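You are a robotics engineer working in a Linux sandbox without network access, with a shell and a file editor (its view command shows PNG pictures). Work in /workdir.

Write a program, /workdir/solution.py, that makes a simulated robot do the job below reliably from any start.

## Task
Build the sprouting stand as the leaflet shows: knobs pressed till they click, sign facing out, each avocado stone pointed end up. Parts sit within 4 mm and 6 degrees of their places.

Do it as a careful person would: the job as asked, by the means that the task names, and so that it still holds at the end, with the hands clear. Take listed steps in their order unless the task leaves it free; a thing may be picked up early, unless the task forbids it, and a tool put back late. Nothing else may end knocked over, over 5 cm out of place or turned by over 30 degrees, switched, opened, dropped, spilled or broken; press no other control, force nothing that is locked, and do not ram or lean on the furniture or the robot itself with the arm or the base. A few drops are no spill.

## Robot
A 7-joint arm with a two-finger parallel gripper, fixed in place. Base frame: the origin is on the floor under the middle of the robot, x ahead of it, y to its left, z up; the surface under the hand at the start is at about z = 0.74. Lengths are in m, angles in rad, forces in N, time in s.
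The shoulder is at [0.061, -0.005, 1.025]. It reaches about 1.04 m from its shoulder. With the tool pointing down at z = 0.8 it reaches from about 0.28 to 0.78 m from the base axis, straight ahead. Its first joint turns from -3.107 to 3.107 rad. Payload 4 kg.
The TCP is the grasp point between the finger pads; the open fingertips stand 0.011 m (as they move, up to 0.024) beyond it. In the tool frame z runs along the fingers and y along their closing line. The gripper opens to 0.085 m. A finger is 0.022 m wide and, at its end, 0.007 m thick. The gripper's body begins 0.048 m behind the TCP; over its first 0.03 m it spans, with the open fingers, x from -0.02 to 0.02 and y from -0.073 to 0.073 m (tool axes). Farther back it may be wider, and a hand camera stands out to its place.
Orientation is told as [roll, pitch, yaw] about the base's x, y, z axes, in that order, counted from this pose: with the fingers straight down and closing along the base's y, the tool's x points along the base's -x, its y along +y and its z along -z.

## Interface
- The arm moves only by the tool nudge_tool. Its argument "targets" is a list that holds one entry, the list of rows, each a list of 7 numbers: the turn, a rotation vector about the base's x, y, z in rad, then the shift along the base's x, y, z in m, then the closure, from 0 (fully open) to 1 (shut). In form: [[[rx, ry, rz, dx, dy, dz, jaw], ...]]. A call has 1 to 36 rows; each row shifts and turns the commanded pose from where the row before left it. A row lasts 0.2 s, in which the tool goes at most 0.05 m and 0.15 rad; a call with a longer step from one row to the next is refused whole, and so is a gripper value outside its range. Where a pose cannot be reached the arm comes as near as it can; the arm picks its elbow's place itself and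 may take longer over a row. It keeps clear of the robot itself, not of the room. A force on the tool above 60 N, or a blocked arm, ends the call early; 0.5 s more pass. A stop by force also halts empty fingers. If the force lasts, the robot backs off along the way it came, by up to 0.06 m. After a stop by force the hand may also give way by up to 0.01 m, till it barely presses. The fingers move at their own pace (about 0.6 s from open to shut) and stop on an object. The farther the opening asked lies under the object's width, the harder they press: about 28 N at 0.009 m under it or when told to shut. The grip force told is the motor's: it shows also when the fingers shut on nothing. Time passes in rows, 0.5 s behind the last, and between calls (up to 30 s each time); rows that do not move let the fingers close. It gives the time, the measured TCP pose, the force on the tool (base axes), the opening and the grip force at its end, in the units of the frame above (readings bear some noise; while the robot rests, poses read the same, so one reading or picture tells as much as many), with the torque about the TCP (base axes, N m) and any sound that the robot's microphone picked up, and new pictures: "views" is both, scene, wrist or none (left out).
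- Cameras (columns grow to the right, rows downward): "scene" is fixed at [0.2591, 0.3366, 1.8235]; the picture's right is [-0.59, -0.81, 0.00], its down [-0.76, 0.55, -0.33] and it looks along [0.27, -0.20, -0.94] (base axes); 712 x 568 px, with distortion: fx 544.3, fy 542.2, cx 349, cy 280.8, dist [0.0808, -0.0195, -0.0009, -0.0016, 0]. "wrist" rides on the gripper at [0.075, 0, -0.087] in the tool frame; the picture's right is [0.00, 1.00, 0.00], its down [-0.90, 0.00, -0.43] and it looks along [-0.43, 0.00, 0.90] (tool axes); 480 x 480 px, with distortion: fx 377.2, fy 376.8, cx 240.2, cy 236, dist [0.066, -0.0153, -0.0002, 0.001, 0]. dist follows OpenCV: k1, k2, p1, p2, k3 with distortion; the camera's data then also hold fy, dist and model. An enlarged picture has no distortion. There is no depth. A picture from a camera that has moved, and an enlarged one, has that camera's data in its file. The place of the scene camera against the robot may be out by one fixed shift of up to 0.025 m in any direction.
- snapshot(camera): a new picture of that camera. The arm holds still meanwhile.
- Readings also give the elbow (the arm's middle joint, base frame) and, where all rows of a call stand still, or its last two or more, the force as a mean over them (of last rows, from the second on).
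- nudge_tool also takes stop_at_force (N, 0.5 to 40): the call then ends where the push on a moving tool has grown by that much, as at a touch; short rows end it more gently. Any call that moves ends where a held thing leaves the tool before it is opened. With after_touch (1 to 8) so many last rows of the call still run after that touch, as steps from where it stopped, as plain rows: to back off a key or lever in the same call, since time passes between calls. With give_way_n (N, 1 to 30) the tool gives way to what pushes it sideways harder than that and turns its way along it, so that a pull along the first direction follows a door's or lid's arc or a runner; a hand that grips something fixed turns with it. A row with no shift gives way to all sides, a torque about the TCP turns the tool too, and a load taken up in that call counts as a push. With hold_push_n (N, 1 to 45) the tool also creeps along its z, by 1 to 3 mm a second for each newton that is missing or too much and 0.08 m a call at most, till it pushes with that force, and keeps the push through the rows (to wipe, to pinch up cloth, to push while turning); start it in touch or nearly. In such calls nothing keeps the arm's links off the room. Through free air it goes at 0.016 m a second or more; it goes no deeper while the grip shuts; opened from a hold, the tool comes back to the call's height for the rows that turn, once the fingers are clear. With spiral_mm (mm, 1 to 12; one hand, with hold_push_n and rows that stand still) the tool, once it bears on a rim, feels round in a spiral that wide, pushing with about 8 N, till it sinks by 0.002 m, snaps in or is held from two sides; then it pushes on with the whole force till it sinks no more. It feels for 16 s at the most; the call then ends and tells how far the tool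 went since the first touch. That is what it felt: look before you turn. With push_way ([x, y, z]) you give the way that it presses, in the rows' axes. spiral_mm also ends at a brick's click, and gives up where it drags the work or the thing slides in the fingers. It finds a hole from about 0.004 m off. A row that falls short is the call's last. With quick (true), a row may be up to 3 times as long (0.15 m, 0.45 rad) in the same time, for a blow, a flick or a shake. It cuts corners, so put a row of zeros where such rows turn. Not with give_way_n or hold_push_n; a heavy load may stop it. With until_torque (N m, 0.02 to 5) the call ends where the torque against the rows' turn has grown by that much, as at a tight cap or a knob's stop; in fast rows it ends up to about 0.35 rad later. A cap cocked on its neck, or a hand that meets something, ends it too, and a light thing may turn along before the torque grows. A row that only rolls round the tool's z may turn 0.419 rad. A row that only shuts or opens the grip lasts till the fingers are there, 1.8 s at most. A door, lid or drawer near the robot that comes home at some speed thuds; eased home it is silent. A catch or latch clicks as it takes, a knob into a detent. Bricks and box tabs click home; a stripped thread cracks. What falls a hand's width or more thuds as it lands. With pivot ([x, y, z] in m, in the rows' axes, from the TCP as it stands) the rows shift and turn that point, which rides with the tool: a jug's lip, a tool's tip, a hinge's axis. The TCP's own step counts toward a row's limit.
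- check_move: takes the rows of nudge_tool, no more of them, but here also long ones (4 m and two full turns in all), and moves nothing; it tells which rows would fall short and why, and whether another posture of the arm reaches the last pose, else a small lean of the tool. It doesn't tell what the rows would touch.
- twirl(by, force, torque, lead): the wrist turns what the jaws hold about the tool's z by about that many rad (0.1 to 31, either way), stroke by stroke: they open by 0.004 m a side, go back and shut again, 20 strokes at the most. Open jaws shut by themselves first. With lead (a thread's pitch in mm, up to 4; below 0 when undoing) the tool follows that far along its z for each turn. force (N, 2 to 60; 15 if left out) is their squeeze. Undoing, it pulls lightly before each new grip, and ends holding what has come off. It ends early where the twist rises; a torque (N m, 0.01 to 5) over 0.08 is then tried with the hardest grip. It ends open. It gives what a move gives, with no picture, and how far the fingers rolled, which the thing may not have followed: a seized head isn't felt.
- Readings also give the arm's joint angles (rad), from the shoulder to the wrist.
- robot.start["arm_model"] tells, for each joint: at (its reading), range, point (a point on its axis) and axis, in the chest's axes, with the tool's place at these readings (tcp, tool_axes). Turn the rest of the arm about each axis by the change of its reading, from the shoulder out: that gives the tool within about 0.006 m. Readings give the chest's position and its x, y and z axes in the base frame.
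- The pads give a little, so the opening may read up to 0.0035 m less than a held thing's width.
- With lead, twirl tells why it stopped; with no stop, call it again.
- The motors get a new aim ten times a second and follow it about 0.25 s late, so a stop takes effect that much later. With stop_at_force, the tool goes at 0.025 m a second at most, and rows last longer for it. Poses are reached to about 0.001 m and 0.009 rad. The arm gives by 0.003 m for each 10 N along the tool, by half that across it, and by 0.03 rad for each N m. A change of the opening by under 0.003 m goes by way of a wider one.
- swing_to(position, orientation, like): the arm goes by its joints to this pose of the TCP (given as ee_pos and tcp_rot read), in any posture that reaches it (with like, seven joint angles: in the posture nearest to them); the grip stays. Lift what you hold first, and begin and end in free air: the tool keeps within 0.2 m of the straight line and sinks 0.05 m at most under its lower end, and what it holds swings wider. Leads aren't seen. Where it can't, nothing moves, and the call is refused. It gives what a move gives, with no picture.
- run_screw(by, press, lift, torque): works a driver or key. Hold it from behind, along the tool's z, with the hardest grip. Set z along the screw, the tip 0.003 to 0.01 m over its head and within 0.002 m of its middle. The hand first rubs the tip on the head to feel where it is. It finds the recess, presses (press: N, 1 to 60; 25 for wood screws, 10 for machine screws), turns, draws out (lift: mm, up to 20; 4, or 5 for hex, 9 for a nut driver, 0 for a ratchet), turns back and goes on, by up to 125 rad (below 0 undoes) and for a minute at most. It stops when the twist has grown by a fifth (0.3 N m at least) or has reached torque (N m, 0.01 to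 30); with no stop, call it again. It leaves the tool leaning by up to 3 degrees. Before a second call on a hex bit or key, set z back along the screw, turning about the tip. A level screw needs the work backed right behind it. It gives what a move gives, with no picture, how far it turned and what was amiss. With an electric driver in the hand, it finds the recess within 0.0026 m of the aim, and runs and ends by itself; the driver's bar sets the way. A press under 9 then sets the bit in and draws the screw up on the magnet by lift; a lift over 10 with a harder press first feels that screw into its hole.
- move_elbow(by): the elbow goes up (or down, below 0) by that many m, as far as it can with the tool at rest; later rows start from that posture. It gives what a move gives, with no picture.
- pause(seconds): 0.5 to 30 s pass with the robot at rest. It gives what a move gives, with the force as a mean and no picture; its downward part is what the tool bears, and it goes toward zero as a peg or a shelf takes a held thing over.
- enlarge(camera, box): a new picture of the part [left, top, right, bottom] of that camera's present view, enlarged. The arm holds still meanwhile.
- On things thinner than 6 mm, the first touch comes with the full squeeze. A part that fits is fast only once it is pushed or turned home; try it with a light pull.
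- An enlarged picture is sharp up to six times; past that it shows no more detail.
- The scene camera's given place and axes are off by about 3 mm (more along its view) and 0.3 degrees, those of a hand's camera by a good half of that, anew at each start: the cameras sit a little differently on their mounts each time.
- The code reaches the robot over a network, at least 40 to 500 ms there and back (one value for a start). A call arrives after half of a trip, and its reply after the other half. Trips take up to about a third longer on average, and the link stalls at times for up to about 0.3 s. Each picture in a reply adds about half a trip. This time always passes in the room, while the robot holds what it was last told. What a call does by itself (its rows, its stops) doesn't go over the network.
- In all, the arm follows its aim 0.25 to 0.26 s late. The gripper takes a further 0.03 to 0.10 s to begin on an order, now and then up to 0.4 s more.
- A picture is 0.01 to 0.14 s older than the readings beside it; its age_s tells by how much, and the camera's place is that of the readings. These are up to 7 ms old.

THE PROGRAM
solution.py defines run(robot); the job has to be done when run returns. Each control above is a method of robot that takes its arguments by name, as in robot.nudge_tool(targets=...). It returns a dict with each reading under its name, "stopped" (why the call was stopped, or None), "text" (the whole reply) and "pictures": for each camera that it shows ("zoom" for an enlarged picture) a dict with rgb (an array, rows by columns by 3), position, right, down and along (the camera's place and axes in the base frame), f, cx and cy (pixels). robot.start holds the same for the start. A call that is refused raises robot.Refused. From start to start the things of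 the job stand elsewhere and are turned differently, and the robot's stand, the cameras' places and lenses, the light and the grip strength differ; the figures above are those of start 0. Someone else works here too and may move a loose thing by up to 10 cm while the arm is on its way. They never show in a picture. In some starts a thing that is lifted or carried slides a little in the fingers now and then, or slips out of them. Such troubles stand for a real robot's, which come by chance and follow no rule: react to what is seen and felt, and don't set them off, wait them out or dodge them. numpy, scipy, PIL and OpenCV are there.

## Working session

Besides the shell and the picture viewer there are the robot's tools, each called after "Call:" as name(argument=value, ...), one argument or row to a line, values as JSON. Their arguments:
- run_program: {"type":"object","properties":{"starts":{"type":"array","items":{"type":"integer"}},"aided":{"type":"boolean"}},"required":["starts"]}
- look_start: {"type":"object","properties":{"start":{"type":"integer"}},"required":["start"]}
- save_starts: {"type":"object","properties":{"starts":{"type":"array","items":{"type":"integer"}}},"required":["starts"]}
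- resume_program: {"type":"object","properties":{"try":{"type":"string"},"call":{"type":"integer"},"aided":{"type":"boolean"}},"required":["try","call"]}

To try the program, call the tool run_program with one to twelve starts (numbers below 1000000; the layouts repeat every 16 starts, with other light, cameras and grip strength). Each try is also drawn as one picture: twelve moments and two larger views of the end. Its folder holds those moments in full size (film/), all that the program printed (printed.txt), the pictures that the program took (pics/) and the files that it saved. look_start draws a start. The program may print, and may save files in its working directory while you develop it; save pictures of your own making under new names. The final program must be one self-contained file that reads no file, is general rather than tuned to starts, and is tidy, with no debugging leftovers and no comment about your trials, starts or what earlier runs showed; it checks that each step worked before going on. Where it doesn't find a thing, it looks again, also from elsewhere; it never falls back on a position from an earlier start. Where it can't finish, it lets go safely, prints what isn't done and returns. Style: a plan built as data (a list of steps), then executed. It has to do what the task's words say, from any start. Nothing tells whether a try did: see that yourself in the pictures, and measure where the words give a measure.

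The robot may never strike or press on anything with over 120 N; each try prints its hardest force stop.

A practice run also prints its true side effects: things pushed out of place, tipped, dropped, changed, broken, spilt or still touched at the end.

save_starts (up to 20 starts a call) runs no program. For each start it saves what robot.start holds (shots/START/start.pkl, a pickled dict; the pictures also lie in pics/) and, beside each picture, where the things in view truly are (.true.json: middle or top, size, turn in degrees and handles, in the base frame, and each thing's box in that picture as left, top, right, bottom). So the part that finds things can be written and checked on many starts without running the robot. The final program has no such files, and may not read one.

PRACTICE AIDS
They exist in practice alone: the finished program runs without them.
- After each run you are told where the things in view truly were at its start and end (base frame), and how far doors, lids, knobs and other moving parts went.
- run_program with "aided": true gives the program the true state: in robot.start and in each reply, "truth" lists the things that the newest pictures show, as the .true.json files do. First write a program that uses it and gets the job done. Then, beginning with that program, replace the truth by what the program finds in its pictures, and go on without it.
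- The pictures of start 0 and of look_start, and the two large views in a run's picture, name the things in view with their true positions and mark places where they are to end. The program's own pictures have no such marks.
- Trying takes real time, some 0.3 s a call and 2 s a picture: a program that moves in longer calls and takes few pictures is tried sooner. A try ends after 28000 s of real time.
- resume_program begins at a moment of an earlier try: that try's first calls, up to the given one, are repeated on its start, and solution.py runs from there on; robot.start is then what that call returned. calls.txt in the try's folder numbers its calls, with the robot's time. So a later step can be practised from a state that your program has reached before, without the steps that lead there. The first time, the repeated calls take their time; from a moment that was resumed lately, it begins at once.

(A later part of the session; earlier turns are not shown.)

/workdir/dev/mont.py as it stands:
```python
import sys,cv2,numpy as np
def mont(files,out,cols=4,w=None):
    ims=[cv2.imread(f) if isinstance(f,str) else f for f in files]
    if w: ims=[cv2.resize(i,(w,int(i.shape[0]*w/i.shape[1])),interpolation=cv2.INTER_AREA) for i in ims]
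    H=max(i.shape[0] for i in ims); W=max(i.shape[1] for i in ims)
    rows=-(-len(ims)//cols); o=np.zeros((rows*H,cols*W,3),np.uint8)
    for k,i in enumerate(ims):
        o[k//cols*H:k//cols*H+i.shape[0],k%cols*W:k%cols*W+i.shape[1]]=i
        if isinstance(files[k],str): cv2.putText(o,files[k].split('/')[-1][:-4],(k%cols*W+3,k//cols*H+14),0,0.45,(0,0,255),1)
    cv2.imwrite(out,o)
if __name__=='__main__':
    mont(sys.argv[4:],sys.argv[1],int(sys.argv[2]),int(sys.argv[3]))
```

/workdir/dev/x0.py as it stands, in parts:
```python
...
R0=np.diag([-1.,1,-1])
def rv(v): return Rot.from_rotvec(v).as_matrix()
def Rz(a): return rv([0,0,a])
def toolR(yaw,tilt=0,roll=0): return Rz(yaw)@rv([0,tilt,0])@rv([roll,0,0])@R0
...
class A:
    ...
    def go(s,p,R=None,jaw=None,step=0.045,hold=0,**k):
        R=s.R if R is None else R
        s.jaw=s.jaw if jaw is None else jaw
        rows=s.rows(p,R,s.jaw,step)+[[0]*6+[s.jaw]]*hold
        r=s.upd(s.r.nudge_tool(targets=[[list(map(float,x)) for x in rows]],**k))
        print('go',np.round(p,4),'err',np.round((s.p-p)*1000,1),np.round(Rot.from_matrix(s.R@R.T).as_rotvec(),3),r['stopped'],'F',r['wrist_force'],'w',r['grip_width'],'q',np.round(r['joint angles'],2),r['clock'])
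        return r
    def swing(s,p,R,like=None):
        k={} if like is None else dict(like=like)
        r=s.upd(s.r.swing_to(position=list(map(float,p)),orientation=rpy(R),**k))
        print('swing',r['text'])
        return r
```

Call:
run_program(
  starts=[13],
)

```text
start 13: the program ran to its end; ended at 250 s after 201 calls; force stops 0; side effects: none; picture: runs/006_start13/film.png
truly, at the start (base frame, m): slotted oak base middle [0.48, 0.119, 0.755], turned -33.0 degrees; end board middle [0.56, 0.486, 0.79], turned -22.0 degrees; end board middle [0.606, 0.467, 0.79], turned -22.0 degrees; chalk sign middle [0.512, 0.506, 0.774], turned -112.0 degrees; holed deck middle [0.7, 0.12, 0.758], turned -90.0 degrees; clear beaker middle [0.38, -0.147, 0.786], turned -75.0 degrees; sprouting collar middle [0.552, -0.061, 0.75], turned -84.0 degrees; avocado stone middle [0.434, 0.357, 0.767], turned -85.0 degrees; clear beaker middle [0.636, -0.076, 0.786], turned 68.0 degrees; sprouting collar middle [0.682, -0.205, 0.75], turned 126.0 degrees; avocado stone middle [0.499, 0.362, 0.767], turned -85.0 degrees; clear beaker middle [0.716, -0.107, 0.786], turned -90.0 degrees; sprouting collar middle [0.775, -0.194, 0.75], turned 37.0 degrees; avocado stone middle [0.665, 0.304, 0.763], turned 152.0 degrees; wooden knob middle [0.477, -0.154, 0.75], turned 108.0 degrees; wooden knob middle [0.603, -0.146, 0.75], turned 35.0 degrees
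truly, at the end (base frame, m): slotted oak base middle [0.48, 0.119, 0.755], turned -33.0 degrees; end board middle [0.56, 0.486, 0.79], turned -22.0 degrees; end board middle [0.606, 0.467, 0.79], turned -22.0 degrees; chalk sign middle [0.512, 0.506, 0.774], turned -112.0 degrees; holed deck middle [0.7, 0.12, 0.758], turned -90.0 degrees; clear beaker middle [0.38, -0.147, 0.786], turned -75.0 degrees; sprouting collar middle [0.552, -0.061, 0.75], turned -84.0 degrees; avocado stone middle [0.434, 0.357, 0.767], turned -85.0 degrees; clear beaker middle [0.636, -0.076, 0.786], turned 68.0 degrees; sprouting collar middle [0.682, -0.205, 0.75], turned 126.0 degrees; avocado stone middle [0.499, 0.362, 0.767], turned -85.0 degrees; clear beaker middle [0.716, -0.107, 0.786], turned -90.0 degrees; sprouting collar middle [0.775, -0.194, 0.75], turned 37.0 degrees; wooden knob middle [0.477, -0.154, 0.75], turned 108.0 degrees; wooden knob middle [0.603, -0.146, 0.75], turned 35.0 degrees; stone rack middle [0.499, 0.362, 0.746], turned -85.0 degrees
swing clock: 6.5
ee_pos: [0.5, 0.2199, 0.9501]
tcp_rot: [0.0, -0.002, -3.142]
wrist_force: [-0.1, -0.6, 0.3]
ft_torque: [-0.01, -0.02, 0.03]
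grip_width: 0.0852
grasp_force: 0.1
joint angles: [0.672, 0.522, 0.333, 1.499, -0.18, 1.152, -0.307]
elbow: [0.227, 0.1252, 1.3898]
chest position: [-0.0001, 0.0001, 1.0248]
chest axes: [[1.0, 0.0, 0.0], [0.0, 1.0, 0.0], [0.0, 0.0, 1.0]]
```

```bash
cd /workdir; python3 - <<'E'
import pickle,glob,numpy as np
np.set_printoptions(precision=1,suppress=True,linewidth=170)
L=pickle.load(open(glob.glob('runs/006*/log.pkl')[0],'rb'))
tags=list(dict.fromkeys(l[0] for l in L))
for t in tags:
    E=np.array([l[3] for l in L if l[0]==t]); W=np.array([l[4] for l in L if l[0]==t])
    print(t,'mean',E.mean(0),'sd',E.std(0),'norm',np.linalg.norm(E,axis=1),'rot',W.mean(0),W.std(0))
for l in L[:28]: print(l[0],l[1],l[3])
E
```

```text
m0.3 mean [0.1 0.1 0.1] sd [0.4 0.4 0.1] norm [0.3 0.4 0.2 0.7 0.6 0.6 0.6 0.4 0.7 0.4 0.6 1.4 0.5 0.8] rot [-0.   2.   0.4] [0. 0. 0.]
m0.6 mean [ 0.1 -0.1 -0. ] sd [0.4 0.1 0.3] norm [0.5 1.  0.6 0.7 0.3 0.2 0.7 0.2 0.6 0.2 0.5 0.2 0.4 0.2] rot [-0.   2.   0.4] [0. 0. 0.]
m1 mean [0.2 0.2 0.3] sd [0.3 0.3 0.3] norm [0.5 0.7 0.6 0.7 0.4 0.9 0.8 1.1 0.8 0.6 0.5 0.6 0.6 0.5] rot [-0.   1.9  0.4] [0.  0.5 0. ]
m2 mean [0.3 0.2 0.4] sd [0.5 0.7 0.4] norm [1.2 0.8 1.1 0.8 1.1 0.8 0.3 1.7 0.7 1.1 0.7 1.5 0.9 0.4] rot [-0.   1.9  0.4] [0.  0.5 0. ]
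m5 mean [-0.4 -0.4 -0. ] sd [0.2 0.4 0.3] norm [0.5 0.7 0.4 0.7 0.9 0.4 0.7 1.4 0.5 0.6 0.8 0.6 1.3 0.9] rot [-0.   1.4  0.3] [0.  0.9 0.5]
m15 mean [ 0.5 -0.3  0.2] sd [0.4 0.5 0.4] norm [1.1 0.9 0.9 0.4 1.  0.8 0.2 1.5 0.9 1.3 0.8 1.2 1.4 1. ] rot [ 0.   1.3 -0. ] [0.  1.  0.8]
m45 mean [-0.6 -0.4 -0.3] sd [0.7 1.4 0.9] norm [1.3 1.1 1.1 2.5 2.3 0.8 1.4 1.1 2.2 1.3 0.9 1.6 3.7 3.3] rot [ 0.4  1.  -0. ] [1.1 1.  0.8]
slow mean [-0.   0.   0.1] sd [0.5 0.6 0.6] norm [0.6 0.9 0.8 0.8 1.4 0.4 1.2 0.3 1.5 0.4 1.  0.4 1.3 1.5] rot [-0.   1.3  0.1] [0.  1.  0.7]
sf mean [-0.4  0.   0. ] sd [0.5 0.5 0.4] norm [0.8 0.4 0.8 0.9 0.6 1.3 1.2 1.2 0.3 0.2 0.6 0.6 0.5 1.4] rot [-0.   1.   0.4] [0. 1. 0.]
gw mean [-0.4  0.7  0.5] sd [0.4 0.2 0.4] norm [0.8 1.6 1.1 1.3 0.7 1.7 0.8 1.2 0.9 1.4 0.6 0.8 0.9 0.9] rot [-0.   1.  -0.4] [0. 1. 1.]
wig mean [-0.2  1.1  0.9] sd [0.4 0.4 0.5] norm [1.5 2.1 1.3 1.5 1.  1.4 1.6 2.2 1.9 1.7] rot [-0.   1.8  0.4] [0.  0.6 0. ]
r5 mean [-0.4  1.1  0.9] sd [0.1 0.4 0.1] norm [1.6 1.7 1.8 1.7 1.7 1.7 1.7 1.2 1.2 1.2] rot [0.3 1.3 0.3] [1.9 2.  1.7]
r10 mean [-0.1  0.6  1. ] sd [0.4 0.4 0.2] norm [1.3 1.5 0.9 0.9 1.  1.4 1.7 1.2 1.4 1.3] rot [0.3 0.8 0.7] [1.5 2.5 2.6]
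r20 mean [-0.2  1.2  0.9] sd [0.2 0.3 0.3] norm [1.5 1.5 2.2 1.7 1.1 1.4 1.5 1.6 1.7 1.4] rot [-0.3  1.   0.4] [3.2 1.1 2.7]
r50 mean [-0.3  0.8  1. ] sd [0.3 0.3 0.3] norm [1.2 1.  1.1 0.8 1.4 1.5 1.4 1.9 1.8 1.4] rot [-0.  -0.2  0.3] [1.8 2.7 2.5]
r140 mean [-0.3  0.7  0.2] sd [0.4 0.2 0.4] norm [1.  1.1 1.1 0.7 0.5 1.6 1.1 1.2 0.4 0.9] rot [-0.1 -0.6  0.7] [2.3 2.  1.4]
m0.3 [ 0.1 -0.1  0.3] [ 0.1 -0.2 -0.1]
m0.3 [-0.1  0.1 -0.3] [ 0.2 -0.3  0.2]
m0.3 [ 0.  -0.2  0.2] [ 0.2 -0.1  0. ]
m0.3 [-0.   0.2 -0.2] [0.1 0.7 0.1]
m0.3 [ 0.2  0.2 -0.1] [-0.1  0.4  0.3]
m0.3 [-0.2 -0.2  0.1] [0.1 0.6 0.2]
m0.3 [-0.3 -0.1  0. ] [ 0.6 -0.2  0.1]
m0.3 [ 0.3  0.1 -0. ] [ 0.3 -0.3  0.1]
m0.3 [-0.3 -0.  -0.1] [ 0.6 -0.3  0.2]
m0.3 [0.3 0.  0.1] [ 0.3 -0.3  0.1]
m0.3 [-0.2 -0.2 -0.1] [ 0.5 -0.1  0.2]
m0.3 [0.2 0.2 0.1] [-1.1  0.8  0. ]
m0.3 [ 0.1  0.3 -0. ] [0.1 0.4 0.1]
m0.3 [-0.1 -0.3  0. ] [0.2 0.7 0.2]
m0.6 [ 0.5 -0.3  0.1] [ 0.5 -0.1 -0. ]
m0.6 [-0.5  0.3 -0.1] [ 0.9 -0.4  0.1]
m0.6 [ 0.5  0.  -0.4] [-0.5 -0.2 -0.3]
m0.6 [-0.5 -0.   0.4] [ 0.  -0.2 -0.7]
m0.6 [-0.5 -0.3  0.1] [-0.3  0.1  0.1]
m0.6 [ 0.5  0.3 -0.1] [ 0.  -0.2  0.1]
m0.6 [-0.6 -0.1 -0.1] [0.6 0.  0.4]
m0.6 [0.6 0.1 0.1] [ 0.  -0.1  0.2]
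m0.6 [0.5 0.2 0.3] [-0.5 -0.3 -0.1]
m0.6 [-0.5 -0.2 -0.3] [ 0.  -0.1  0.2]
m0.6 [-0.4 -0.1  0.5] [ 0.4 -0.  -0.3]
m0.6 [ 0.4  0.1 -0.5] [ 0.  -0.1  0.2]
m0.6 [ 0.4 -0.3  0.4] [-0.4  0.2 -0.2]
m0.6 [-0.4  0.3 -0.4] [ 0.  -0.1  0.2]
```

```bash
cd /workdir; cat > dev/e4.py <<'E'
def run(robot):
    a=A(robot); log=[]
    sc=robot.start['pictures']['scene']
    def px(P):
        X=np.array([sc['right'],sc['down'],sc['along']])@(np.array(P)-sc['position']); return sc['f']*X[:2]/X[2]+[sc['cx'],sc['cy']]
    def shot(tag,box=None,camera='wrist'):
        r=robot.snapshot(camera=camera) if box is None else robot.enlarge(camera=camera,box=[int(v) for v in box])
        log.append((tag,a.last['ee_pos'],a.last['tcp_rot'],a.last['joint angles'],list(r['pictures'].values())[0],a.last['grip_width']))
    a.swing([0.5,0.4,0.95],toolR(np.pi),like=[0.6,0.5,0,1.4,0,1.2,0])
    p=np.array([0.42,0.40,0.86]); v=p+[0,0,.1]-sc['position']; az=np.arctan2(v[1],v[0]); el=np.arctan2(-v[2],np.hypot(*v[:2])); print(az,el)
    c=px(p+[0,0,.12]); box=[c[0]-150,max(0,c[1]-130),c[0]+150,max(0,c[1]-130)+300]
    for yaw,jaw in((az+np.pi/2*3,0),(az+np.pi,0),(az+np.pi,0.5),(az+np.pi,1)):
        R=Rz(az)@rv([0,0.4,0])@Rz(yaw-az)@R0
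        a.go(p,R,jaw=jaw,hold=5); shot('hand',box,'scene')
    a.go([0.45,0.3,1.0],toolR(np.pi),jaw=0)
    cam=np.array([0.075,0,-0.087]); al=np.array([-0.4313,0,0.9023])
    def view(tag,c,yaw,tilt,d,box=None):
        R=toolR(yaw,tilt); p=np.array(c)-R@(cam+al*d)
        a.go([p[0],p[1],max(p[2],1.0)],R); a.go(p,R,hold=5); shot(tag,box); a.go([p[0],p[1],max(p[2],1.0)],R)
    B=[185,185,295,295]
    view('stone',[0.682,0.517,0.763],np.pi+.65,1.2,0.3,B)
    view('knob',[0.691,-0.135,0.75],np.pi-.2,1.2,0.32,B)
    view('collar',[0.729,0.025,0.75],np.pi+.1,1.2,0.32,B)
    view('beaker',[0.775,-0.091,0.786],np.pi-.1,1.2,0.34,[160,160,320,320])
    view('leaf',[0.8,0.2,0.82],np.pi+.2,0.9,0.55)
    view('leaf',[0.8,-0.2,0.78],np.pi-.3,0.9,0.55)
    view('leaf',[0.75,0.5,0.78],np.pi+.6,0.9,0.55)
    pickle.dump(log,open('log.pkl','wb'))
E
cat dev/x0.py dev/e4.py > solution.py
```

```text
(no output)
```

Call:
run_program(
  starts=[14],
)

```text
start 14: the program ran to its end; ended at 63 s after 38 calls; force stops 0; side effects: none; picture: runs/007_start14/film.png
truly, at the start (base frame, m): slotted oak base middle [0.55, 0.225, 0.755], turned -90.0 degrees; end board middle [0.554, 0.568, 0.79], turned -3.0 degrees; end board middle [0.604, 0.565, 0.79], turned -3.0 degrees; chalk sign middle [0.502, 0.571, 0.774], turned -93.0 degrees; holed deck middle [0.682, 0.226, 0.758], turned -92.0 degrees; clear beaker middle [0.775, -0.091, 0.786], turned -104.0 degrees; sprouting collar middle [0.397, 0.219, 0.75], turned -79.0 degrees; avocado stone middle [0.423, 0.407, 0.763], turned -17.0 degrees; clear beaker middle [0.409, 0.069, 0.786], turned 137.0 degrees; sprouting collar middle [0.729, 0.025, 0.75], turned -57.0 degrees; avocado stone middle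 [0.57, 0.426, 0.767], turned -101.0 degrees; clear beaker middle [0.394, -0.03, 0.786], turned -113.0 degrees; sprouting collar middle [0.584, -0.036, 0.75], turned 15.0 degrees; avocado stone middle [0.682, 0.517, 0.763], turned 133.0 degrees; wooden knob middle [0.405, 0.336, 0.75], turned -126.0 degrees; wooden knob middle [0.691, -0.135, 0.75], turned -93.0 degrees
truly, at the end (base frame, m): slotted oak base middle [0.55, 0.225, 0.755], turned -90.0 degrees; end board middle [0.554, 0.568, 0.79], turned -3.0 degrees; end board middle [0.604, 0.565, 0.79], turned -3.0 degrees; chalk sign middle [0.502, 0.571, 0.774], turned -93.0 degrees; holed deck middle [0.682, 0.226, 0.758], turned -92.0 degrees; clear beaker middle [0.775, -0.091, 0.786], turned -104.0 degrees; sprouting collar middle [0.397, 0.219, 0.75], turned -79.0 degrees; avocado stone middle [0.423, 0.407, 0.763], turned -17.0 degrees; clear beaker middle [0.409, 0.069, 0.786], turned 137.0 degrees; sprouting collar middle [0.729, 0.025, 0.75], turned -57.0 degrees; avocado stone middle [0.57, 0.426, 0.767], turned -101.0 degrees; clear beaker middle [0.394, -0.03, 0.786], turned -113.0 degrees; sprouting collar middle [0.584, -0.036, 0.75], turned 15.0 degrees; avocado stone middle [0.682, 0.517, 0.763], turned 133.0 degrees; wooden knob middle [0.405, 0.336, 0.75], turned -126.0 degrees; wooden knob middle [0.691, -0.135, 0.75], turned -93.0 degrees
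72 -1.51  1.01] 35.4
go [ 0.5291 -0.1022  1.    ] err [ 19.1 208.7   2.8] [0.    0.013 0.328] None F [0.1, -0.8, 0.0] w 0.0853 q [-0.57  0.95 -1.49  2.53 -0.73 -1.49  1.02] 36.5
go [0.5646 0.0085 1.    ] err [3.2 0.4 2.4] [ 0.006  0.002 -0.004] None F [0.1, -0.1, 1.0] w 0.0853 q [-0.98  0.98 -1.48  2.52 -0.54 -1.19  1.13] 37.7
go [0.5646 0.0085 0.8818] err [  3.6   1.1 106.6] [ 0.007  0.002 -0.002] None F [0.3, -0.1, 0.2] w 0.0853 q [-0.95  1.06 -1.48  2.53 -0.51 -1.26  1.18] 38.5
go [0.5646 0.0085 1.    ] err [ 0.8 -1.4 -0.4] [-0.006  0.002 -0.003] None F [-0.7, 0.4, -0.6] w 0.0853 q [-0.98  1.02 -1.51  2.53 -0.55 -1.23  1.18] 39.5
go [ 0.597  -0.0731  1.    ] err [ 1.   1.3 -1.4] [ 0.001 -0.004  0.003] None F [0.2, 0.2, 0.7] w 0.0853 q [-1.05  1.04 -1.47  2.42 -0.56 -1.24  1.2 ] 40.7
go [ 0.597  -0.0731  0.9324] err [-1.  -0.7 -0.3] [-0.    -0.001 -0.003] None F [0.3, -0.4, 0.0] w 0.0853 q [-0.96  1.23 -1.29  2.47 -0.34 -1.41  1.16] 42.7
go [ 0.597  -0.0731  1.    ] err [ 1.  -2.7  3.2] [-0.002  0.01   0.001] None F [0.7, -1.0, 1.1] w 0.0853 q [-1.07  1.02 -1.48  2.41 -0.59 -1.21  1.21] 43.9
go [0.5846 0.1563 1.2015] err [-2.3 -1.9 -1.6] [ 0.005 -0.003 -0.001] None F [-0.6, 0.6, 0.1] w 0.0853 q [-0.83  0.58 -1.87  1.74 -1.83 -1.06  2.05] 46.7
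go [0.5846 0.1563 1.2015] err [-0.1  0.7  0.6] [-0.001  0.003 -0.   ] None F [-0.4, 1.2, 0.5] w 0.0853 q [-0.81  0.57 -1.86  1.71 -1.84 -1.08  2.07] 49.3
go [0.5846 0.1563 1.2015] err [ 0.4 -0.  -0.3] [-0.001  0.003 -0.   ] None F [0.5, 0.8, 0.2] w 0.0853 q [-0.81  0.58 -1.86  1.72 -1.83 -1.07  2.07] 50.3
go [ 0.5901 -0.1351  1.1615] err [-0.8  4.3  2.3] [-0.003 -0.009  0.008] None F [0.8, 0.5, 0.9] w 0.0853 q [-1.32  0.69 -1.9   1.84 -1.68 -1.1   1.97] 53.1
go [ 0.5901 -0.1351  1.1615] err [-0.3 -2.  -1.6] [-0.002  0.004 -0.008] None F [-0.5, 0.4, 0.4] w 0.0853 q [-1.32  0.69 -1.88  1.83 -1.68 -1.1   1.97] 55.6
go [ 0.5901 -0.1351  1.1615] err [ 0.6  0.1 -1.6] [ 0.004 -0.002  0.002] None F [0.3, -0.1, 0.5] w 0.0853 q [-1.32  0.7  -1.88  1.84 -1.68 -1.09  1.97] 56.8
go [0.5686 0.3759 1.1615] err [1.8 2.4 0.3] [-0.005 -0.002 -0.001] None F [-0.3, -1.3, 0.8] w 0.0853 q [-0.21  0.69 -1.58  1.59 -1.73 -0.97  2.13] 59.9
go [0.5686 0.3759 1.1615] err [-0.  -1.5 -0.3] [0.006 0.003 0.002] None F [0.4, -0.6, 0.3] w 0.0853 q [-0.24  0.69 -1.59  1.61 -1.73 -0.96  2.12] 61.7
go [0.5686 0.3759 1.1615] err [-0.3 -1.1 -0.4] [-0.    -0.003  0.003] None F [0.1, -0.3, -0.4] w 0.0853 q [-0.23  0.68 -1.59  1.61 -1.72 -0.96  2.12] 62.7
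```

```bash
cd /workdir; python3 - <<'E'
import pickle,glob,numpy as np,sys,cv2
sys.path.insert(0,'dev')
from mont import mont
from scipy.spatial.transform import Rotation as Rot
L=pickle.load(open(glob.glob('runs/007*/log.pkl')[0],'rb'))
R0=np.diag([-1.,1,-1])
ims=[]
for k,l in enumerate(L[:4]):
    c=l[4]; im=c['rgb'][:,:,::-1].copy(); R=Rot.from_euler('xyz',l[2]).as_matrix()@R0
    def px(P):
        X=np.array([c['right'],c['down'],c['along']])@(R@P+l[1]-c['position']); return tuple((c['f']*X[:2]/X[2]+[c['cx'],c['cy']]).round().astype(int))
    for u in np.arange(-.1,.121,.02):
        for z in np.arange(-.26,.041,.02):
            P=np.array([u,0,z]) if k==0 else np.array([0,u,z])
            cv2.circle(im,px(P),2 if abs(u)>1e-6 and abs(z)>1e-6 else 3,(0,255,255) if abs(u)>1e-6 and round(z*100)%10 else (0,0,255),-1)
    ims.append(im)
mont(ims,'pics/a.png',2,0)
mont([l[4]['rgb'][:,:,::-1] for l in L[4:]],'pics/b.png',4,0)
E
```

```text
(no output)
```

View /workdir/pics/a.png

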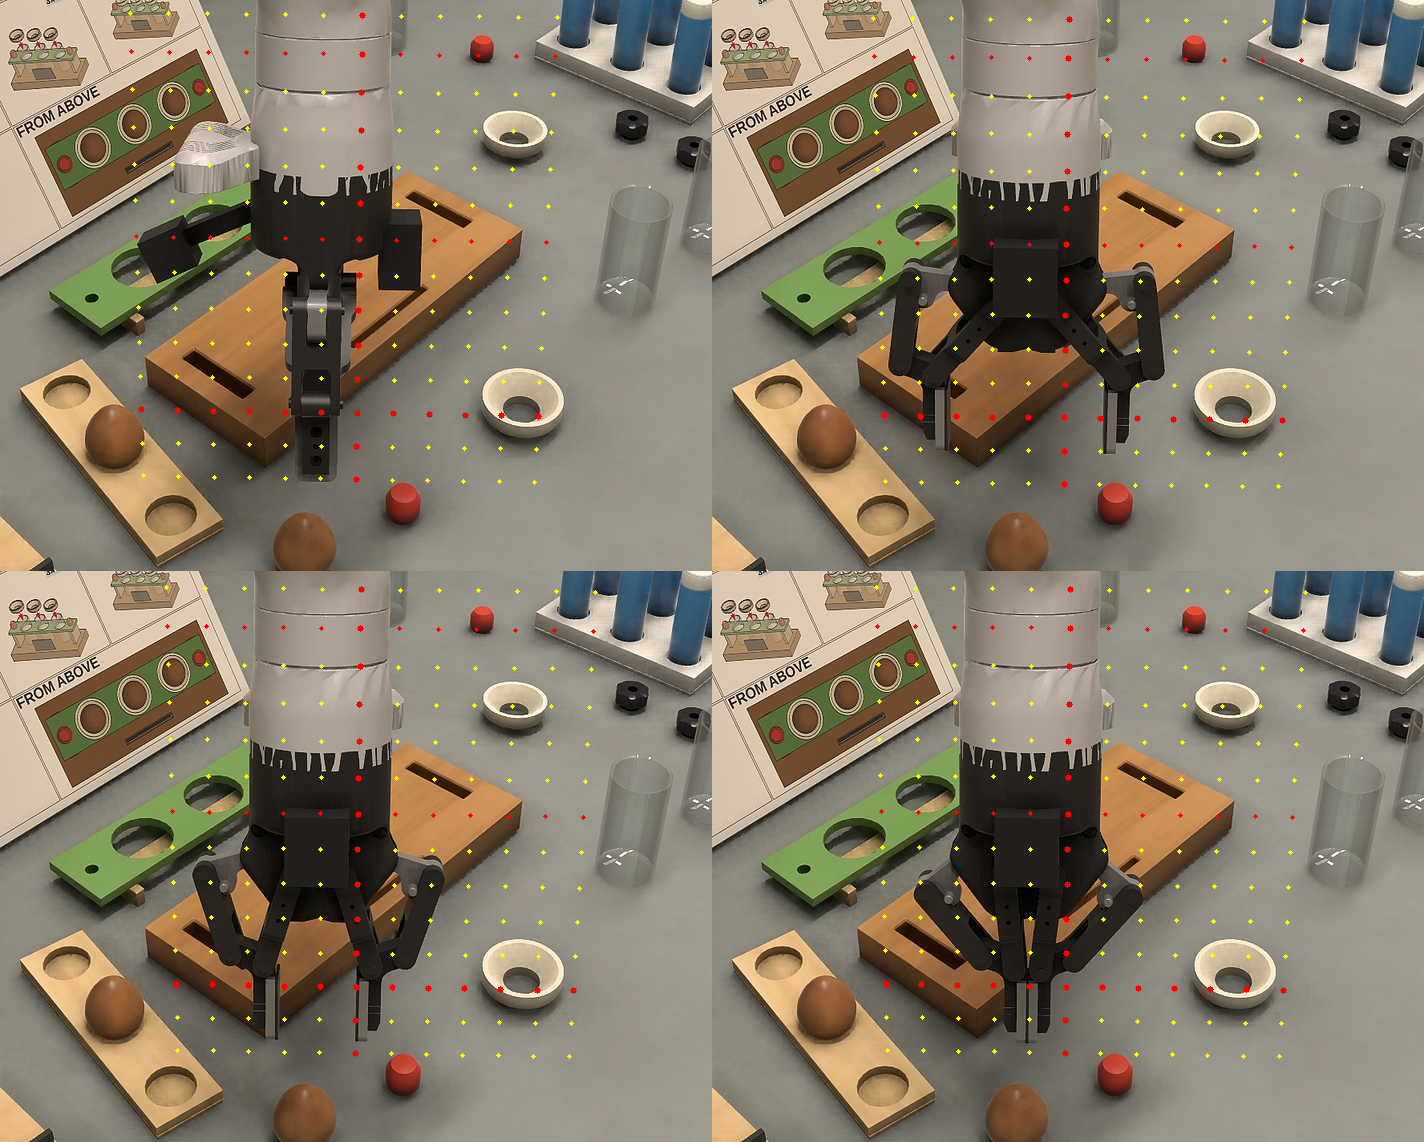

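View /workdir/pics/b.png

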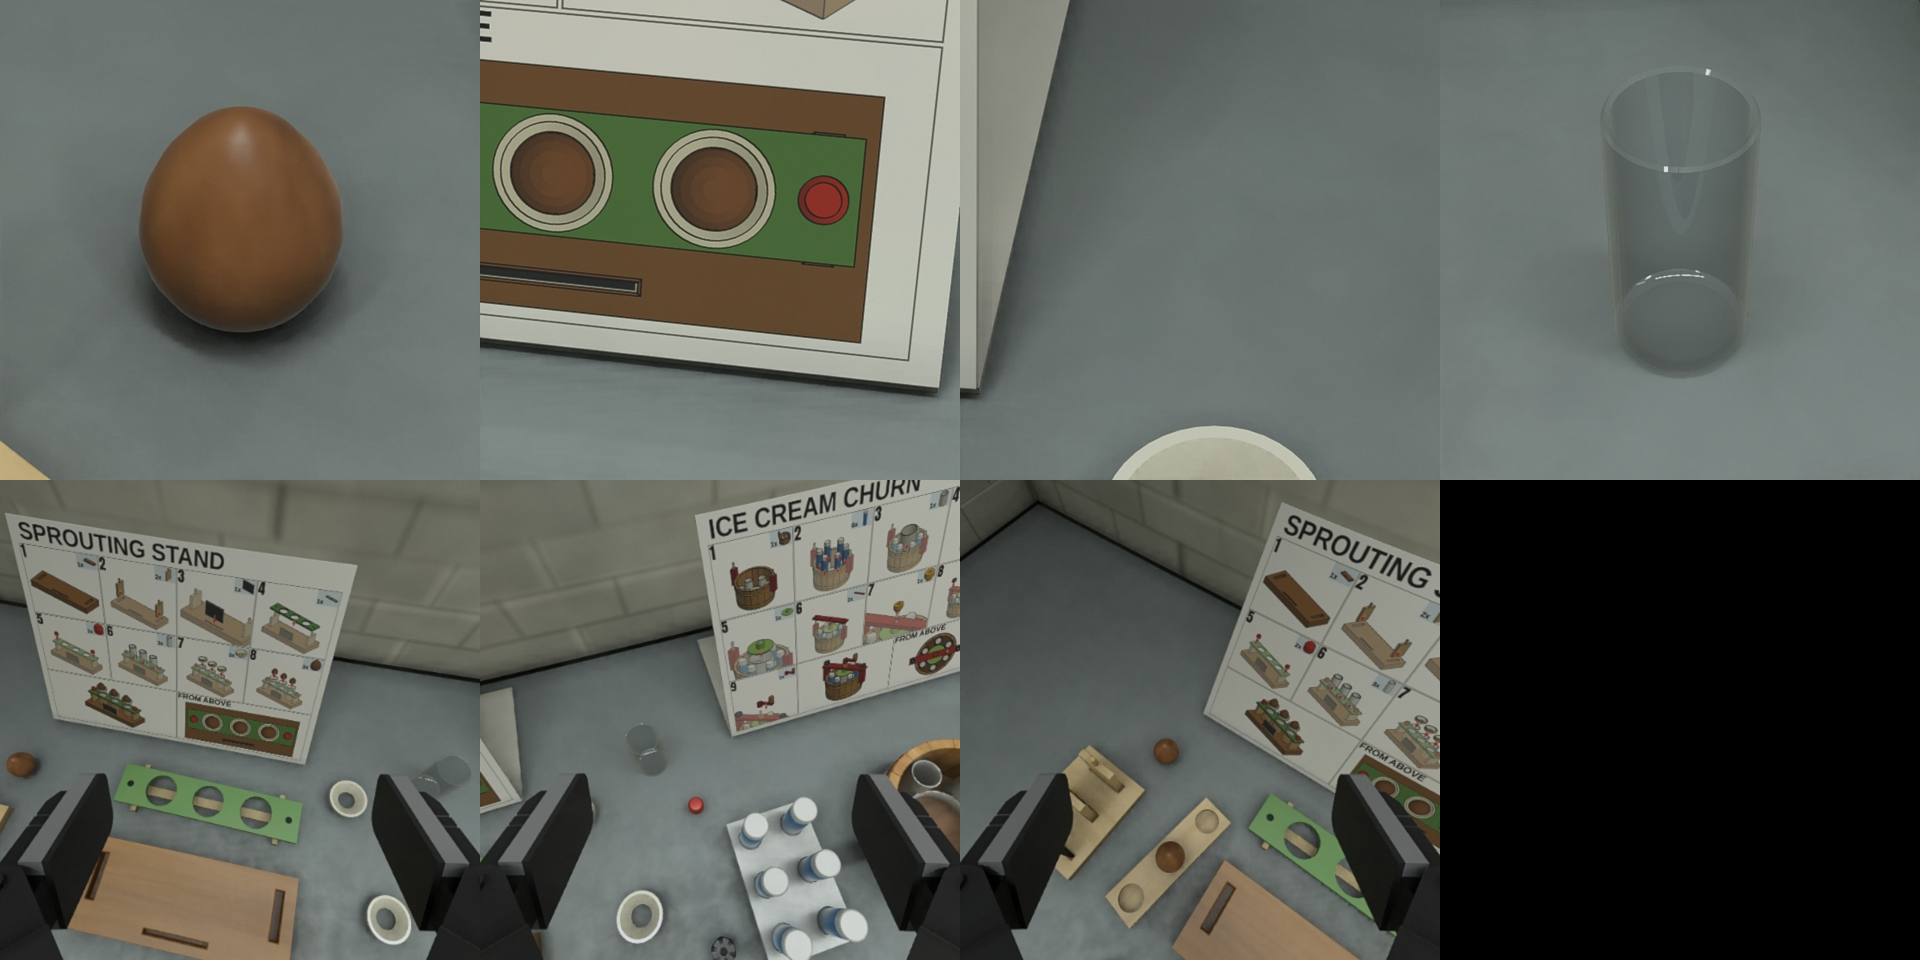

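```bash
mkdir -p /workdir/src; cd /workdir; cat > src/a_base.py <<'E'
"""Builds the sprouting stand of the leaflet: end boards, sign, deck, knobs, beakers, collars, stones.

Poses are 4 x 4 matrices in the robot's base frame, lengths in m. A part's own frame has its origin in
the middle of its underside and z pointing up as the part sits in the finished stand.
"""
from dataclasses import dataclass, field

import cv2
import numpy as np
from scipy import ndimage
from scipy.optimize import least_squares
from scipy.spatial.transform import Rotation

MM = 0.001
DEG = np.pi / 180
UP = np.array([0.0, 0.0, 1.0])
FINGERS_DOWN = np.diag([-1.0, 1.0, -1.0])


class Trouble(Exception):
    """A step did not go as it should."""


class Dropped(Trouble):
    """The held part has left the fingers."""


# ---------------------------------------------------------------- poses

def turn(vector):
    return cv2.Rodrigues(np.asarray(vector, float))[0]


def turn_of(matrix):
    return Rotation.from_matrix(matrix[:3, :3]).as_rotvec()


def about_z(angle):
    return turn([0, 0, angle])


def about_y(angle):
    return turn([0, angle, 0])


def pose(position=(0, 0, 0), rotation=None):
    result = np.eye(4)
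    result[:3, 3] = position
    if rotation is not None:
        result[:3, :3] = rotation
    return result


def inverse(frame):
    return pose(-frame[:3, :3].T @ frame[:3, 3], frame[:3, :3].T)


def apply(frame, points):
    return np.asarray(points) @ frame[:3, :3].T + frame[:3, 3]


def shifted(frame, shift):
    return pose(frame[:3, 3] + shift, frame[:3, :3])


def raised(frame, height):
    return shifted(frame, UP * height)


def unit(vectors):
    vectors = np.asarray(vectors, float)
    return vectors / np.maximum(np.linalg.norm(vectors, axis=-1, keepdims=True), 1e-12)


def length(vector):
    return float(np.linalg.norm(vector))


def wrap(angle):
    return (angle + np.pi) % (2 * np.pi) - np.pi


def heading(frame):
    return np.arctan2(frame[1, 0], frame[0, 0])


def angle_between(a, b):
    return float(np.arccos(np.clip(unit(a) @ unit(b), -1, 1)))


def aligning(a, b):
    """The smallest rotation that takes direction a to direction b."""
    axis = np.cross(a, b)
    if length(axis) < 1e-9:
        return np.eye(3) if np.dot(a, b) > 0 else turn(np.pi * unit(np.cross(a, [0.6, 0.8, 0.1])))
    return turn(unit(axis) * angle_between(a, b))


def tool_axes(yaw, lean=0.0):
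    """Fingers down, leaning about their closing line (above 0: camera on the upper side)."""
    return about_z(yaw) @ about_y(lean) @ FINGERS_DOWN

E
cat > src/b_arm.py <<'E'

# ---------------------------------------------------------------- arm

FULL_OPENING = 0.0852
PAD_HALF_WIDTH = 0.011


def fingertip(opening):
    """How far the fingertips stand beyond the TCP at this opening."""
    return 0.011 + 0.93 * (np.sqrt(0.0572 ** 2 - (opening / 2 - 0.005) ** 2) - 0.0431)


class Arm:
    """Motion, readings and the elbow-up kinematics that the planning relies on."""

    def __init__(self, robot):
        self.robot = robot
        model = robot.start["arm_model"]
        joints = np.array(model["point"])
        self.shoulder = joints[1] + robot.start["chest position"]
        self.upper_arm = length(joints[3] - joints[1])
        self.forearm = length(joints[5] - joints[3])
        self.hand_length = length(np.array(model["tcp"]) - joints[5])
        self.jaw = 0.0
        self.holding = None
        self.read(robot.start)
        self.aim = self.tool.copy()

    def read(self, reply):
        self.reply = reply
        self.tool = pose(reply["ee_pos"], Rotation.from_euler("xyz", reply["tcp_rot"]).as_matrix() @ FINGERS_DOWN)
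        self.force = np.array(reply["wrist_force"])
        self.opening = reply["grip_width"]
        self.joints = np.array(reply["joint angles"])
        return reply

    def wrist(self, tool):
        return tool[:3, 3] - self.hand_length * tool[:3, 2]

    def posture(self, tool):
        """Joint angles for this pose with the elbow straight up, or None out of reach."""
        reach = self.wrist(tool) - self.shoulder
        a, b, d = self.upper_arm, self.forearm, length(reach)
        bend = (d * d - a * a - b * b) / (2 * a * b)
        if abs(bend) >= 1:
            return None
        q1, q4 = np.arctan2(reach[1], reach[0]), np.arccos(bend)
        q2 = np.arccos(reach[2] / d) - np.arctan2(b * np.sin(q4), a + b * np.cos(q4))
        m = (about_z(q1) @ about_y(q2 + q4)).T @ tool[:3, :3] @ about_z(np.pi)
        return np.array([q1, q2, 0.0, q4, -np.arctan2(m[1, 2], m[0, 2]),
                         np.arccos(np.clip(m[2, 2], -1, 1)), -np.arctan2(m[2, 1], -m[2, 0])])

    def strain(self, tool):
        """0 for an easy pose, growing toward the joints' ends and the straight wrist, infinite beyond."""
        q = self.posture(tool)
        if q is None:
            return np.inf
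        room = np.array([(q[3] - 0.25) / 0.3, (2.47 - q[3]) / 0.25, (q[5] - 0.2) / 0.4, (1.99 - q[5]) / 0.2,
                         (1.9 - abs(q[4])) / 0.8, (2.85 - abs(q[6])) / 0.8])
        return np.inf if room.min() < 0 else float(np.sum(np.clip(1 - room, 0, 1) ** 2))

    def rows_through(self, poses, step):
        rows, last = [], self.aim
        for goal in poses:
            shift, spin = goal[:3, 3] - last[:3, 3], turn_of(goal[:3, :3] @ last[:3, :3].T)
            count = max(1, int(np.ceil(max(length(shift) / step, length(spin) / min(0.14, 4 * step)))))
            rows += [[*(spin / count).tolist(), *(shift / count).tolist(), self.jaw]] * count
            last = goal
        return rows

    def rest_rows(self, count):
        return [[0.0] * 6 + [self.jaw]] * count

    def send(self, rows, **options):
        """One call; returns why it ended early, or None."""
        reply = self.read(self.robot.nudge_tool(targets=[rows], **options))
        trace("send", len(rows), options, reply)
        if reply["stopped"] or "out of reach" in reply["text"]:
            self.aim = self.tool.copy()
        if self.holding and self.opening < self.holding:
            self.holding = None
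            raise Dropped("the part left the fingers")
        return reply["stopped"] or ("out of reach" if "out of reach" in reply["text"] else None)

    def move(self, *poses, step=0.04, rest=0, **options):
        """Straight moves through the poses; returns why they ended early, or None."""
        rows = self.rows_through(poses, step) + self.rest_rows(rest)
        self.aim = poses[-1].copy()
        for first in range(0, len(rows), 36):
            stopped = self.send(rows[first:first + 36], **options)
            if stopped:
                return stopped
        return None

    def go(self, *poses, **options):
        stopped = self.move(*poses, **options)
        if stopped:
            raise Trouble(f"a move ended early ({stopped})")

    def trim(self, goal, tolerance=0.5 * MM):
        """Works off the landing error that the readings show."""
        for _ in range(4):
            miss, twist = goal[:3, 3] - self.tool[:3, 3], turn_of(goal[:3, :3] @ self.tool[:3, :3].T)
            if length(miss * [1, 1, 0.5]) < tolerance and length(twist) < 0.007:
                break
            self.send([[*(twist * (length(twist) > 0.007)).tolist(), *(0.8 * miss).tolist(), self.jaw]]
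                      + self.rest_rows(2))
        self.aim = goal.copy()

    def set_opening(self, opening, rest=1):
        self.jaw = float(np.clip(1 - opening / FULL_OPENING, 0, 1))
        return self.send(self.rest_rows(1 + rest))

    def pause(self):
        self.read(self.robot.pause(seconds=0.5))
        return self.force

    def swing(self, goal):
        angles = Rotation.from_matrix(goal[:3, :3] @ FINGERS_DOWN).as_euler("xyz")
        self.read(self.robot.swing_to(position=goal[:3, 3].tolist(), orientation=angles.tolist(),
                                      like=self.posture(goal).tolist()))
        trace("swing", 0, {}, self.reply)
        self.aim = self.tool.copy()

    def sweep(self, start, end):
        """Poses from start to end: the wrist goes round the shoulder, and the last joint stays in its range."""
        ends = [self.wrist(tool) - self.shoulder for tool in (start, end)]
        radii = [np.hypot(w[0], w[1]) for w in ends]
        bearings = [np.arctan2(w[1], w[0]) for w in ends]
        leans = [turn_of(aligning(-UP, tool[:3, 2])) for tool in (start, end)]
        yaws = [b + wrap(heading(turn(-lean) @ tool[:3, :3]) - b)
                for b, lean, tool in zip(bearings, leans, (start, end))]
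        leans = [about_z(-yaw) @ lean for yaw, lean in zip(yaws, leans)]
        count = 1 + int(max(length(end[:3, 3] - start[:3, 3]) / 0.035, abs(yaws[1] - yaws[0]) / 0.12,
                            length(leans[1] - leans[0]) / 0.1))
        poses = []
        for share in np.arange(1, count + 1) / count:
            def mix(pair):
                return pair[0] + share * (pair[1] - pair[0])
            axes = about_z(mix(yaws)) @ turn(mix(leans)) @ np.diag([1.0, -1.0, -1.0])
            wrist = self.shoulder + [mix(radii) * np.cos(mix(bearings)), mix(radii) * np.sin(mix(bearings)), 0]
            position = wrist + self.hand_length * axes[:, 2]
            position[2] = mix([start[2, 3], end[2, 3]])
            poses.append(pose(position, axes))
        return poses

E
cat > dev/q1.py <<'E'
import pickle
np.set_printoptions(precision=1,suppress=True,linewidth=170)
VERB=True
def trace(what,n,opt,r):
    extra=[l for l in r['text'].split('\n') if l.split(':')[0] not in('clock','ee_pos','tcp_rot','wrist_force','ft_torque','grip_width','grasp_force','joint angles','elbow','chest position','chest axes') and not l.startswith('truth')]
    print('   ',what,n,opt or '',r['clock'],np.array(r['ee_pos'])*1e3,'F',r['wrist_force'],'w',round(r['grip_width']*1e3,1),r['grasp_force'],'q',np.array(r['joint angles']),r['stopped'] or '',extra or '')
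# width, closing yaws, z_low, contact height, height
K=dict(board=(.056,[0,np.pi],.045,.06,.09),sign=(.004,[0,np.pi],.036,.048,.058),deck=(.058,[0,np.pi],-.004,.004,.008),knob=(.022,None,.003,.012,.021),
 beaker=(.044,None,.066,.08,.092),collar=(.054,None,.004,.014,.02),stone=(.038,None,.0155,.019,.046))
def run(robot):
    a=Arm(robot); log=[]
    def truth():
        r=robot.snapshot(camera='scene'); return r['truth']
    def T(t): return pose([*t['centre'][:2],t['centre'][2]-t['size'][2]/2],about_z(t['yaw']*DEG))
    known={}
    for t in robot.start['truth']: known.setdefault(t['name'].split()[-1],[]).append(t)
    def upd(tr):
        for t in tr:
            k=t['name'].split()[-1]
            if k not in known: continue
            i=np.argmin([length(np.array(t['centre'])-o['centre']) for o in known[k]])
            d=length(np.array(t['centre'])-known[k][i]['centre'])
            if d>.002 or abs(t['tilt']-known[k][i]['tilt'])>1: print('  ## change',k,known[k][i]['centre'],'->',t['centre'],t['yaw'],t['tilt'])
            known[k][i]=t
    def shot(tag,box=None):
        r=robot.snapshot(camera='wrist') if box is None else robot.enlarge(camera='wrist',box=box)
        log.append((tag,a.tool.copy(),a.opening,list(r['pictures'].values())[0],r.get('truth')))
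        return r['truth']
    seats=[('board',(.12,.008,.01)),('board',(-.12,.008,.01)),('sign',(0,-.0414,.01)),('deck',(0,.008,.08)),('knob',(.12,.008,.088)),('knob',(-.12,.008,.088))]+[(k,(x,.008,z)) for k,z in(('beaker',.03),('collar',.114),('stone',.118)) for x in(0,.072,-.072)]
    a.swing(pose([.5,.2,1.05],tool_axes(np.pi)))
    used={}
    def travel(goal):
        up=a.aim.copy(); up[2,3]=max(.99,up[2,3]); g=goal.copy(); g[2,3]=.99
        a.go(up,*a.sweep(up,g),goal,rest=2)
    for kind,seat in seats:
      try:
        i=used[kind]=used.get(kind,-1)+1
        w,yaws,zlow,hc,hh=K[kind]
        def plan():
            t=known[kind][i]; P=T(t); B=T(known['base'][0]); best=(np.inf,)
            if kind=='deck' and t['tilt']>1: print('tilted deck'); P=raised(P,.008)
            for phi in (yaws or np.arange(0,6.28,np.pi/8)):
              for lean in np.arange(0,55,5)*DEG:
                R=tool_axes(phi,lean); tip=max(zlow+.011*np.sin(lean),0-1)
                c=np.array([0,0,hc]); tipp=c+R[:,2]*(hc-tip)/np.cos(lean)
                G=pose(tipp-R[:,2]*fingertip(w),R)
                s1=a.strain(P@G)+a.strain(raised(P@G,.2))
                if not np.isfinite(s1): continue
                for al in ([0] if kind=='sign' else [0,np.pi] if yaws else np.array([0,np.pi])-phi):
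                    D=B@pose(seat,about_z(al))
                    c=s1+a.strain(D@G)+lean*2
                    if not yaws:
                        for k2,l in known.items():
                            for o in l:
                                if o is not t and k2 in('beaker',):
                                    v=inverse(P@G)@[*o['centre'][:2],.83,1]
                                    if abs(v[0])<.06 and abs(v[1])<.1 or (0<v[0]<.12 and abs(v[1])<.04): c+=3
                    if c<best[0]: best=(c,P@G,D@G,lean,G)
            return best
        best=plan()
        if len(best)==1: print('NO PLAN',kind); continue
        print('==',kind,known[kind][i]['centre'],'lean',best[3]/DEG,best[0])
        a.jaw=float(max(0,1-(w+.018)/FULL_OPENING))
        travel(raised(best[1],.08)); upd(shot('pre_'+kind))
        best=plan(); _,pick,put,lean,G=best
        travel(raised(pick,.08)) if length(pick[:2,3]-a.aim[:2,3])>.003 else None
        a.go(raised(pick,.02)); a.trim(raised(pick,.02)); a.go(pick,step=.01,stop_at_force=8)
        a.set_opening(w-.012,rest=3); a.holding=a.opening-.003
        a.go(raised(pick,.04),step=.01)
        travel(raised(put,.045))
        tr=shot('hand_'+kind); print('  held',[(t['centre'],t['yaw'],t['tilt']) for t in tr if t['name'].endswith(kind)],'expected',(a.tool@inverse(G)@[0,0,hh/2,1])[:3]*1e3)
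        dep=dict(board=.02,sign=.02,deck=.02,knob=.012,beaker=.004,collar=.008,stone=.006)[kind]
        if kind=='beaker': dep=.06; a.go(raised(put,.065))
        pre=raised(put,dep+.004); a.go(pre,step=.02,rest=1); a.trim(pre)
        f0=a.pause(); print('  f0',f0)
        st=a.move(raised(put,-.008),step=.005,stop_at_force=6 if kind!='stone' else 3)
        print('  depth',(a.tool[:3,3]-put[:3,3])*1e3)
        if kind=='knob':
            for k in range(8):
                a.aim=a.tool.copy(); st=a.move(raised(a.tool,-.01),step=.002,stop_at_force=8); print('  depth',(a.tool[:3,3]-put[:3,3])*1e3)
                if 'click' in a.reply['text'] or a.force[2]>36: break
        a.holding=None
        a.set_opening(w+.008,rest=2); a.go(raised(a.aim,.05),step=.02,rest=1)
        tr=shot('post_'+kind); B=T(known['base'][0])
        upd([t for t in tr if not t['name'].endswith(kind)])
        for t in tr:
            if t['name'].endswith(kind): print('  rel',(inverse(B)@[*t['centre'],1])[:3]*1e3,t['yaw'],t['tilt'],t['foot_top_z'])
      except Trouble as e:
        print('TROUBLE',e); a.holding=None; a.pause(); a.pause(); print([(t['centre'],t['yaw'],t['tilt']) for t in truth() if t['name'].endswith(kind)])
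        a.set_opening(.07); a.go(raised(a.aim,.05))
    travel(pose([.4,-.1,1.05],tool_axes(np.pi)))
    pickle.dump(log,open('log.pkl','wb'))
E
cat src/a_base.py src/b_arm.py dev/q1.py > solution.py
```

```text
(no output)
```

Call:
run_program(
  starts=[14],
  aided=true,
)

```text
start 14: the program ran to its end; ended at 538 s after 324 calls; force stops 0; side effects: none; picture: runs/008_start14/film.png
truly, at the start (base frame, m): slotted oak base middle [0.55, 0.225, 0.755], turned -90.0 degrees; end board middle [0.554, 0.568, 0.79], turned -3.0 degrees; end board middle [0.604, 0.565, 0.79], turned -3.0 degrees; chalk sign middle [0.502, 0.571, 0.774], turned -93.0 degrees; holed deck middle [0.682, 0.226, 0.758], turned -92.0 degrees; clear beaker middle [0.775, -0.091, 0.786], turned -104.0 degrees; sprouting collar middle [0.397, 0.219, 0.75], turned -79.0 degrees; avocado stone middle [0.423, 0.407, 0.763], turned -17.0 degrees; clear beaker middle [0.409, 0.069, 0.786], turned 137.0 degrees; sprouting collar middle [0.729, 0.025, 0.75], turned -57.0 degrees; avocado stone middle [0.57, 0.426, 0.767], turned -101.0 degrees; clear beaker middle [0.394, -0.03, 0.786], turned -113.0 degrees; sprouting collar middle [0.584, -0.036, 0.75], turned 15.0 degrees; avocado stone middle [0.682, 0.517, 0.763], turned 133.0 degrees; wooden knob middle [0.405, 0.336, 0.75], turned -126.0 degrees; wooden knob middle [0.691, -0.135, 0.75], turned -93.0 degrees
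truly, at the end (base frame, m): slotted oak base middle [0.55, 0.225, 0.755], turned -90.0 degrees; end board middle [0.558, 0.344, 0.797], turned -90.0 degrees; end board middle [0.604, 0.565, 0.79], turned -3.0 degrees; chalk sign middle [0.509, 0.224, 0.781], turned -90.0 degrees; holed deck middle [0.558, 0.226, 0.802], turned -90.0 degrees; clear beaker middle [0.647, 0.148, 0.762], turned -8.0 degrees; sprouting collar middle [0.556, 0.224, 0.808], turned -75.0 degrees; avocado stone middle [0.407, 0.051, 0.757], turned -145.0 degrees; clear beaker middle [0.377, 0.077, 0.786], turned 141.0 degrees; sprouting collar middle [0.568, 0.054, 0.75], turned 120.0 degrees; avocado stone middle [0.57, 0.426, 0.767], turned -101.0 degrees; clear beaker middle [0.559, 0.297, 0.816], turned -89.0 degrees; sprouting collar middle [0.56, 0.297, 0.864], turned -136.0 degrees; avocado stone middle [0.56, 0.296, 0.882], turned 180.0 degrees; wooden knob middle [0.499, 0.036, 0.751], turned -23.0 degrees; wooden knob middle [0.558, 0.343, 0.843], turned 112.0 degrees
 a turn about the tool's z of: [3.491, -3.316]"]
    send 17  525.6 [554.9 288.5 943.3] F [-0.3, 1.0, 0.7] w 36.3 33.8 q [-0.1  0.7 -0.7  1.4  0.1  0.9  1.1]  ['mean force: [-0.45, -0.2, -0.8]', "joints allow a turn about the tool's z of: [4.887, -2.618]"]
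  held [([0.407, 0.051, 0.757], -145.0, 106), ([0.57, 0.426, 0.767], -101.0, 0), ([0.555, 0.299, 0.926], -180.0, 0)] expected [554.9 298.6 925.8]
    send 3  527.0 [555.1 287.9 908.4] F [-0.1, 0.2, -0.7] w 36.3 34.3 q [-0.1  0.8 -0.7  1.5  0.1  0.8  1.1]  ["joints allow a turn about the tool's z of: [4.887, -2.618]"]
    send 3  528.2 [558.  287.2 908.2] F [0.4, -0.2, -0.3] w 36.3 34.2 q [-0.1  0.8 -0.7  1.5  0.1  0.8  1.1]  ['mean force: [-0.21, 0.0, -0.12]', "joints allow a turn about the tool's z of: [4.887, -2.618]"]
  f0 [-0.2  0.7 -0.6]
    send 4 {'stop_at_force': 3} 530.8 [560.  286.8 899.6] F [-1.0, -0.3, 1.2] w 36.3 34.1 q [-0.1  0.8 -0.7  1.5  0.1  0.8  1.1] stopped in row 4: the force on the tool changed by as much as was asked; the commanded pose now lies on the row's line, as far along as the tool got ["joints allow a turn about the tool's z of: [4.887, -2.618]", "stopped in row 4: the force on the tool changed by as much as was asked; the commanded pose now lies on the row's line, as far along as the tool got"]
  depth [ 2.  -0.2  1.1]
    send 3  532.2 [560.  286.7 899.6] F [0.3, -0.5, 0.1] w 45.8 0.1 q [-0.1  0.8 -0.7  1.5  0.1  0.8  1.1]  ['mean force: [0.15, -0.03, 0.26]', "joints allow a turn about the tool's z of: [4.887, -2.618]"]
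    send 4  533.6 [560.1 287.4 949. ] F [-0.4, 0.0, 0.7] w 45.8 0.1 q [-0.1  0.7 -0.7  1.4  0.1  1.   1.1]  ["joints allow a turn about the tool's z of: [4.712, -2.618]"]
  ## change board [0.604, 0.565, 0.79] -> [0.558, 0.344, 0.797] -90.0 1
  ## change board [0.558, 0.344, 0.797] -> [0.604, 0.565, 0.79] -3.0 0
  ## change beaker [0.559, 0.297, 0.816] -> [0.647, 0.148, 0.762] -8.0 90
  ## change collar [0.559, 0.294, 0.864] -> [0.556, 0.224, 0.808] -75.0 12
  ## change beaker [0.647, 0.148, 0.762] -> [0.559, 0.297, 0.816] -89.0 1
  ## change collar [0.556, 0.224, 0.808] -> [0.56, 0.297, 0.864] -136.0 1
  rel [ 174. -143.   17.] -145.0 106 [0.73, 0.784]
  rel [-201.   20.   27.] -101.0 0 [0.744, 0.791]
  rel [-71.  10. 142.] 180.0 4 [0.857, 0.906]
    send 20  538.4 [ 399.3 -101.6 1050.3] F [-0.7, -0.6, -0.2] w 45.8 0.1 q [-0.5  0.1 -0.2  1.7  0.   1.3  0.3]  ['mean force: [-0.54, 0.07, 0.82]', "joints allow a turn about the tool's z of: [3.316, -2.793]"]
```

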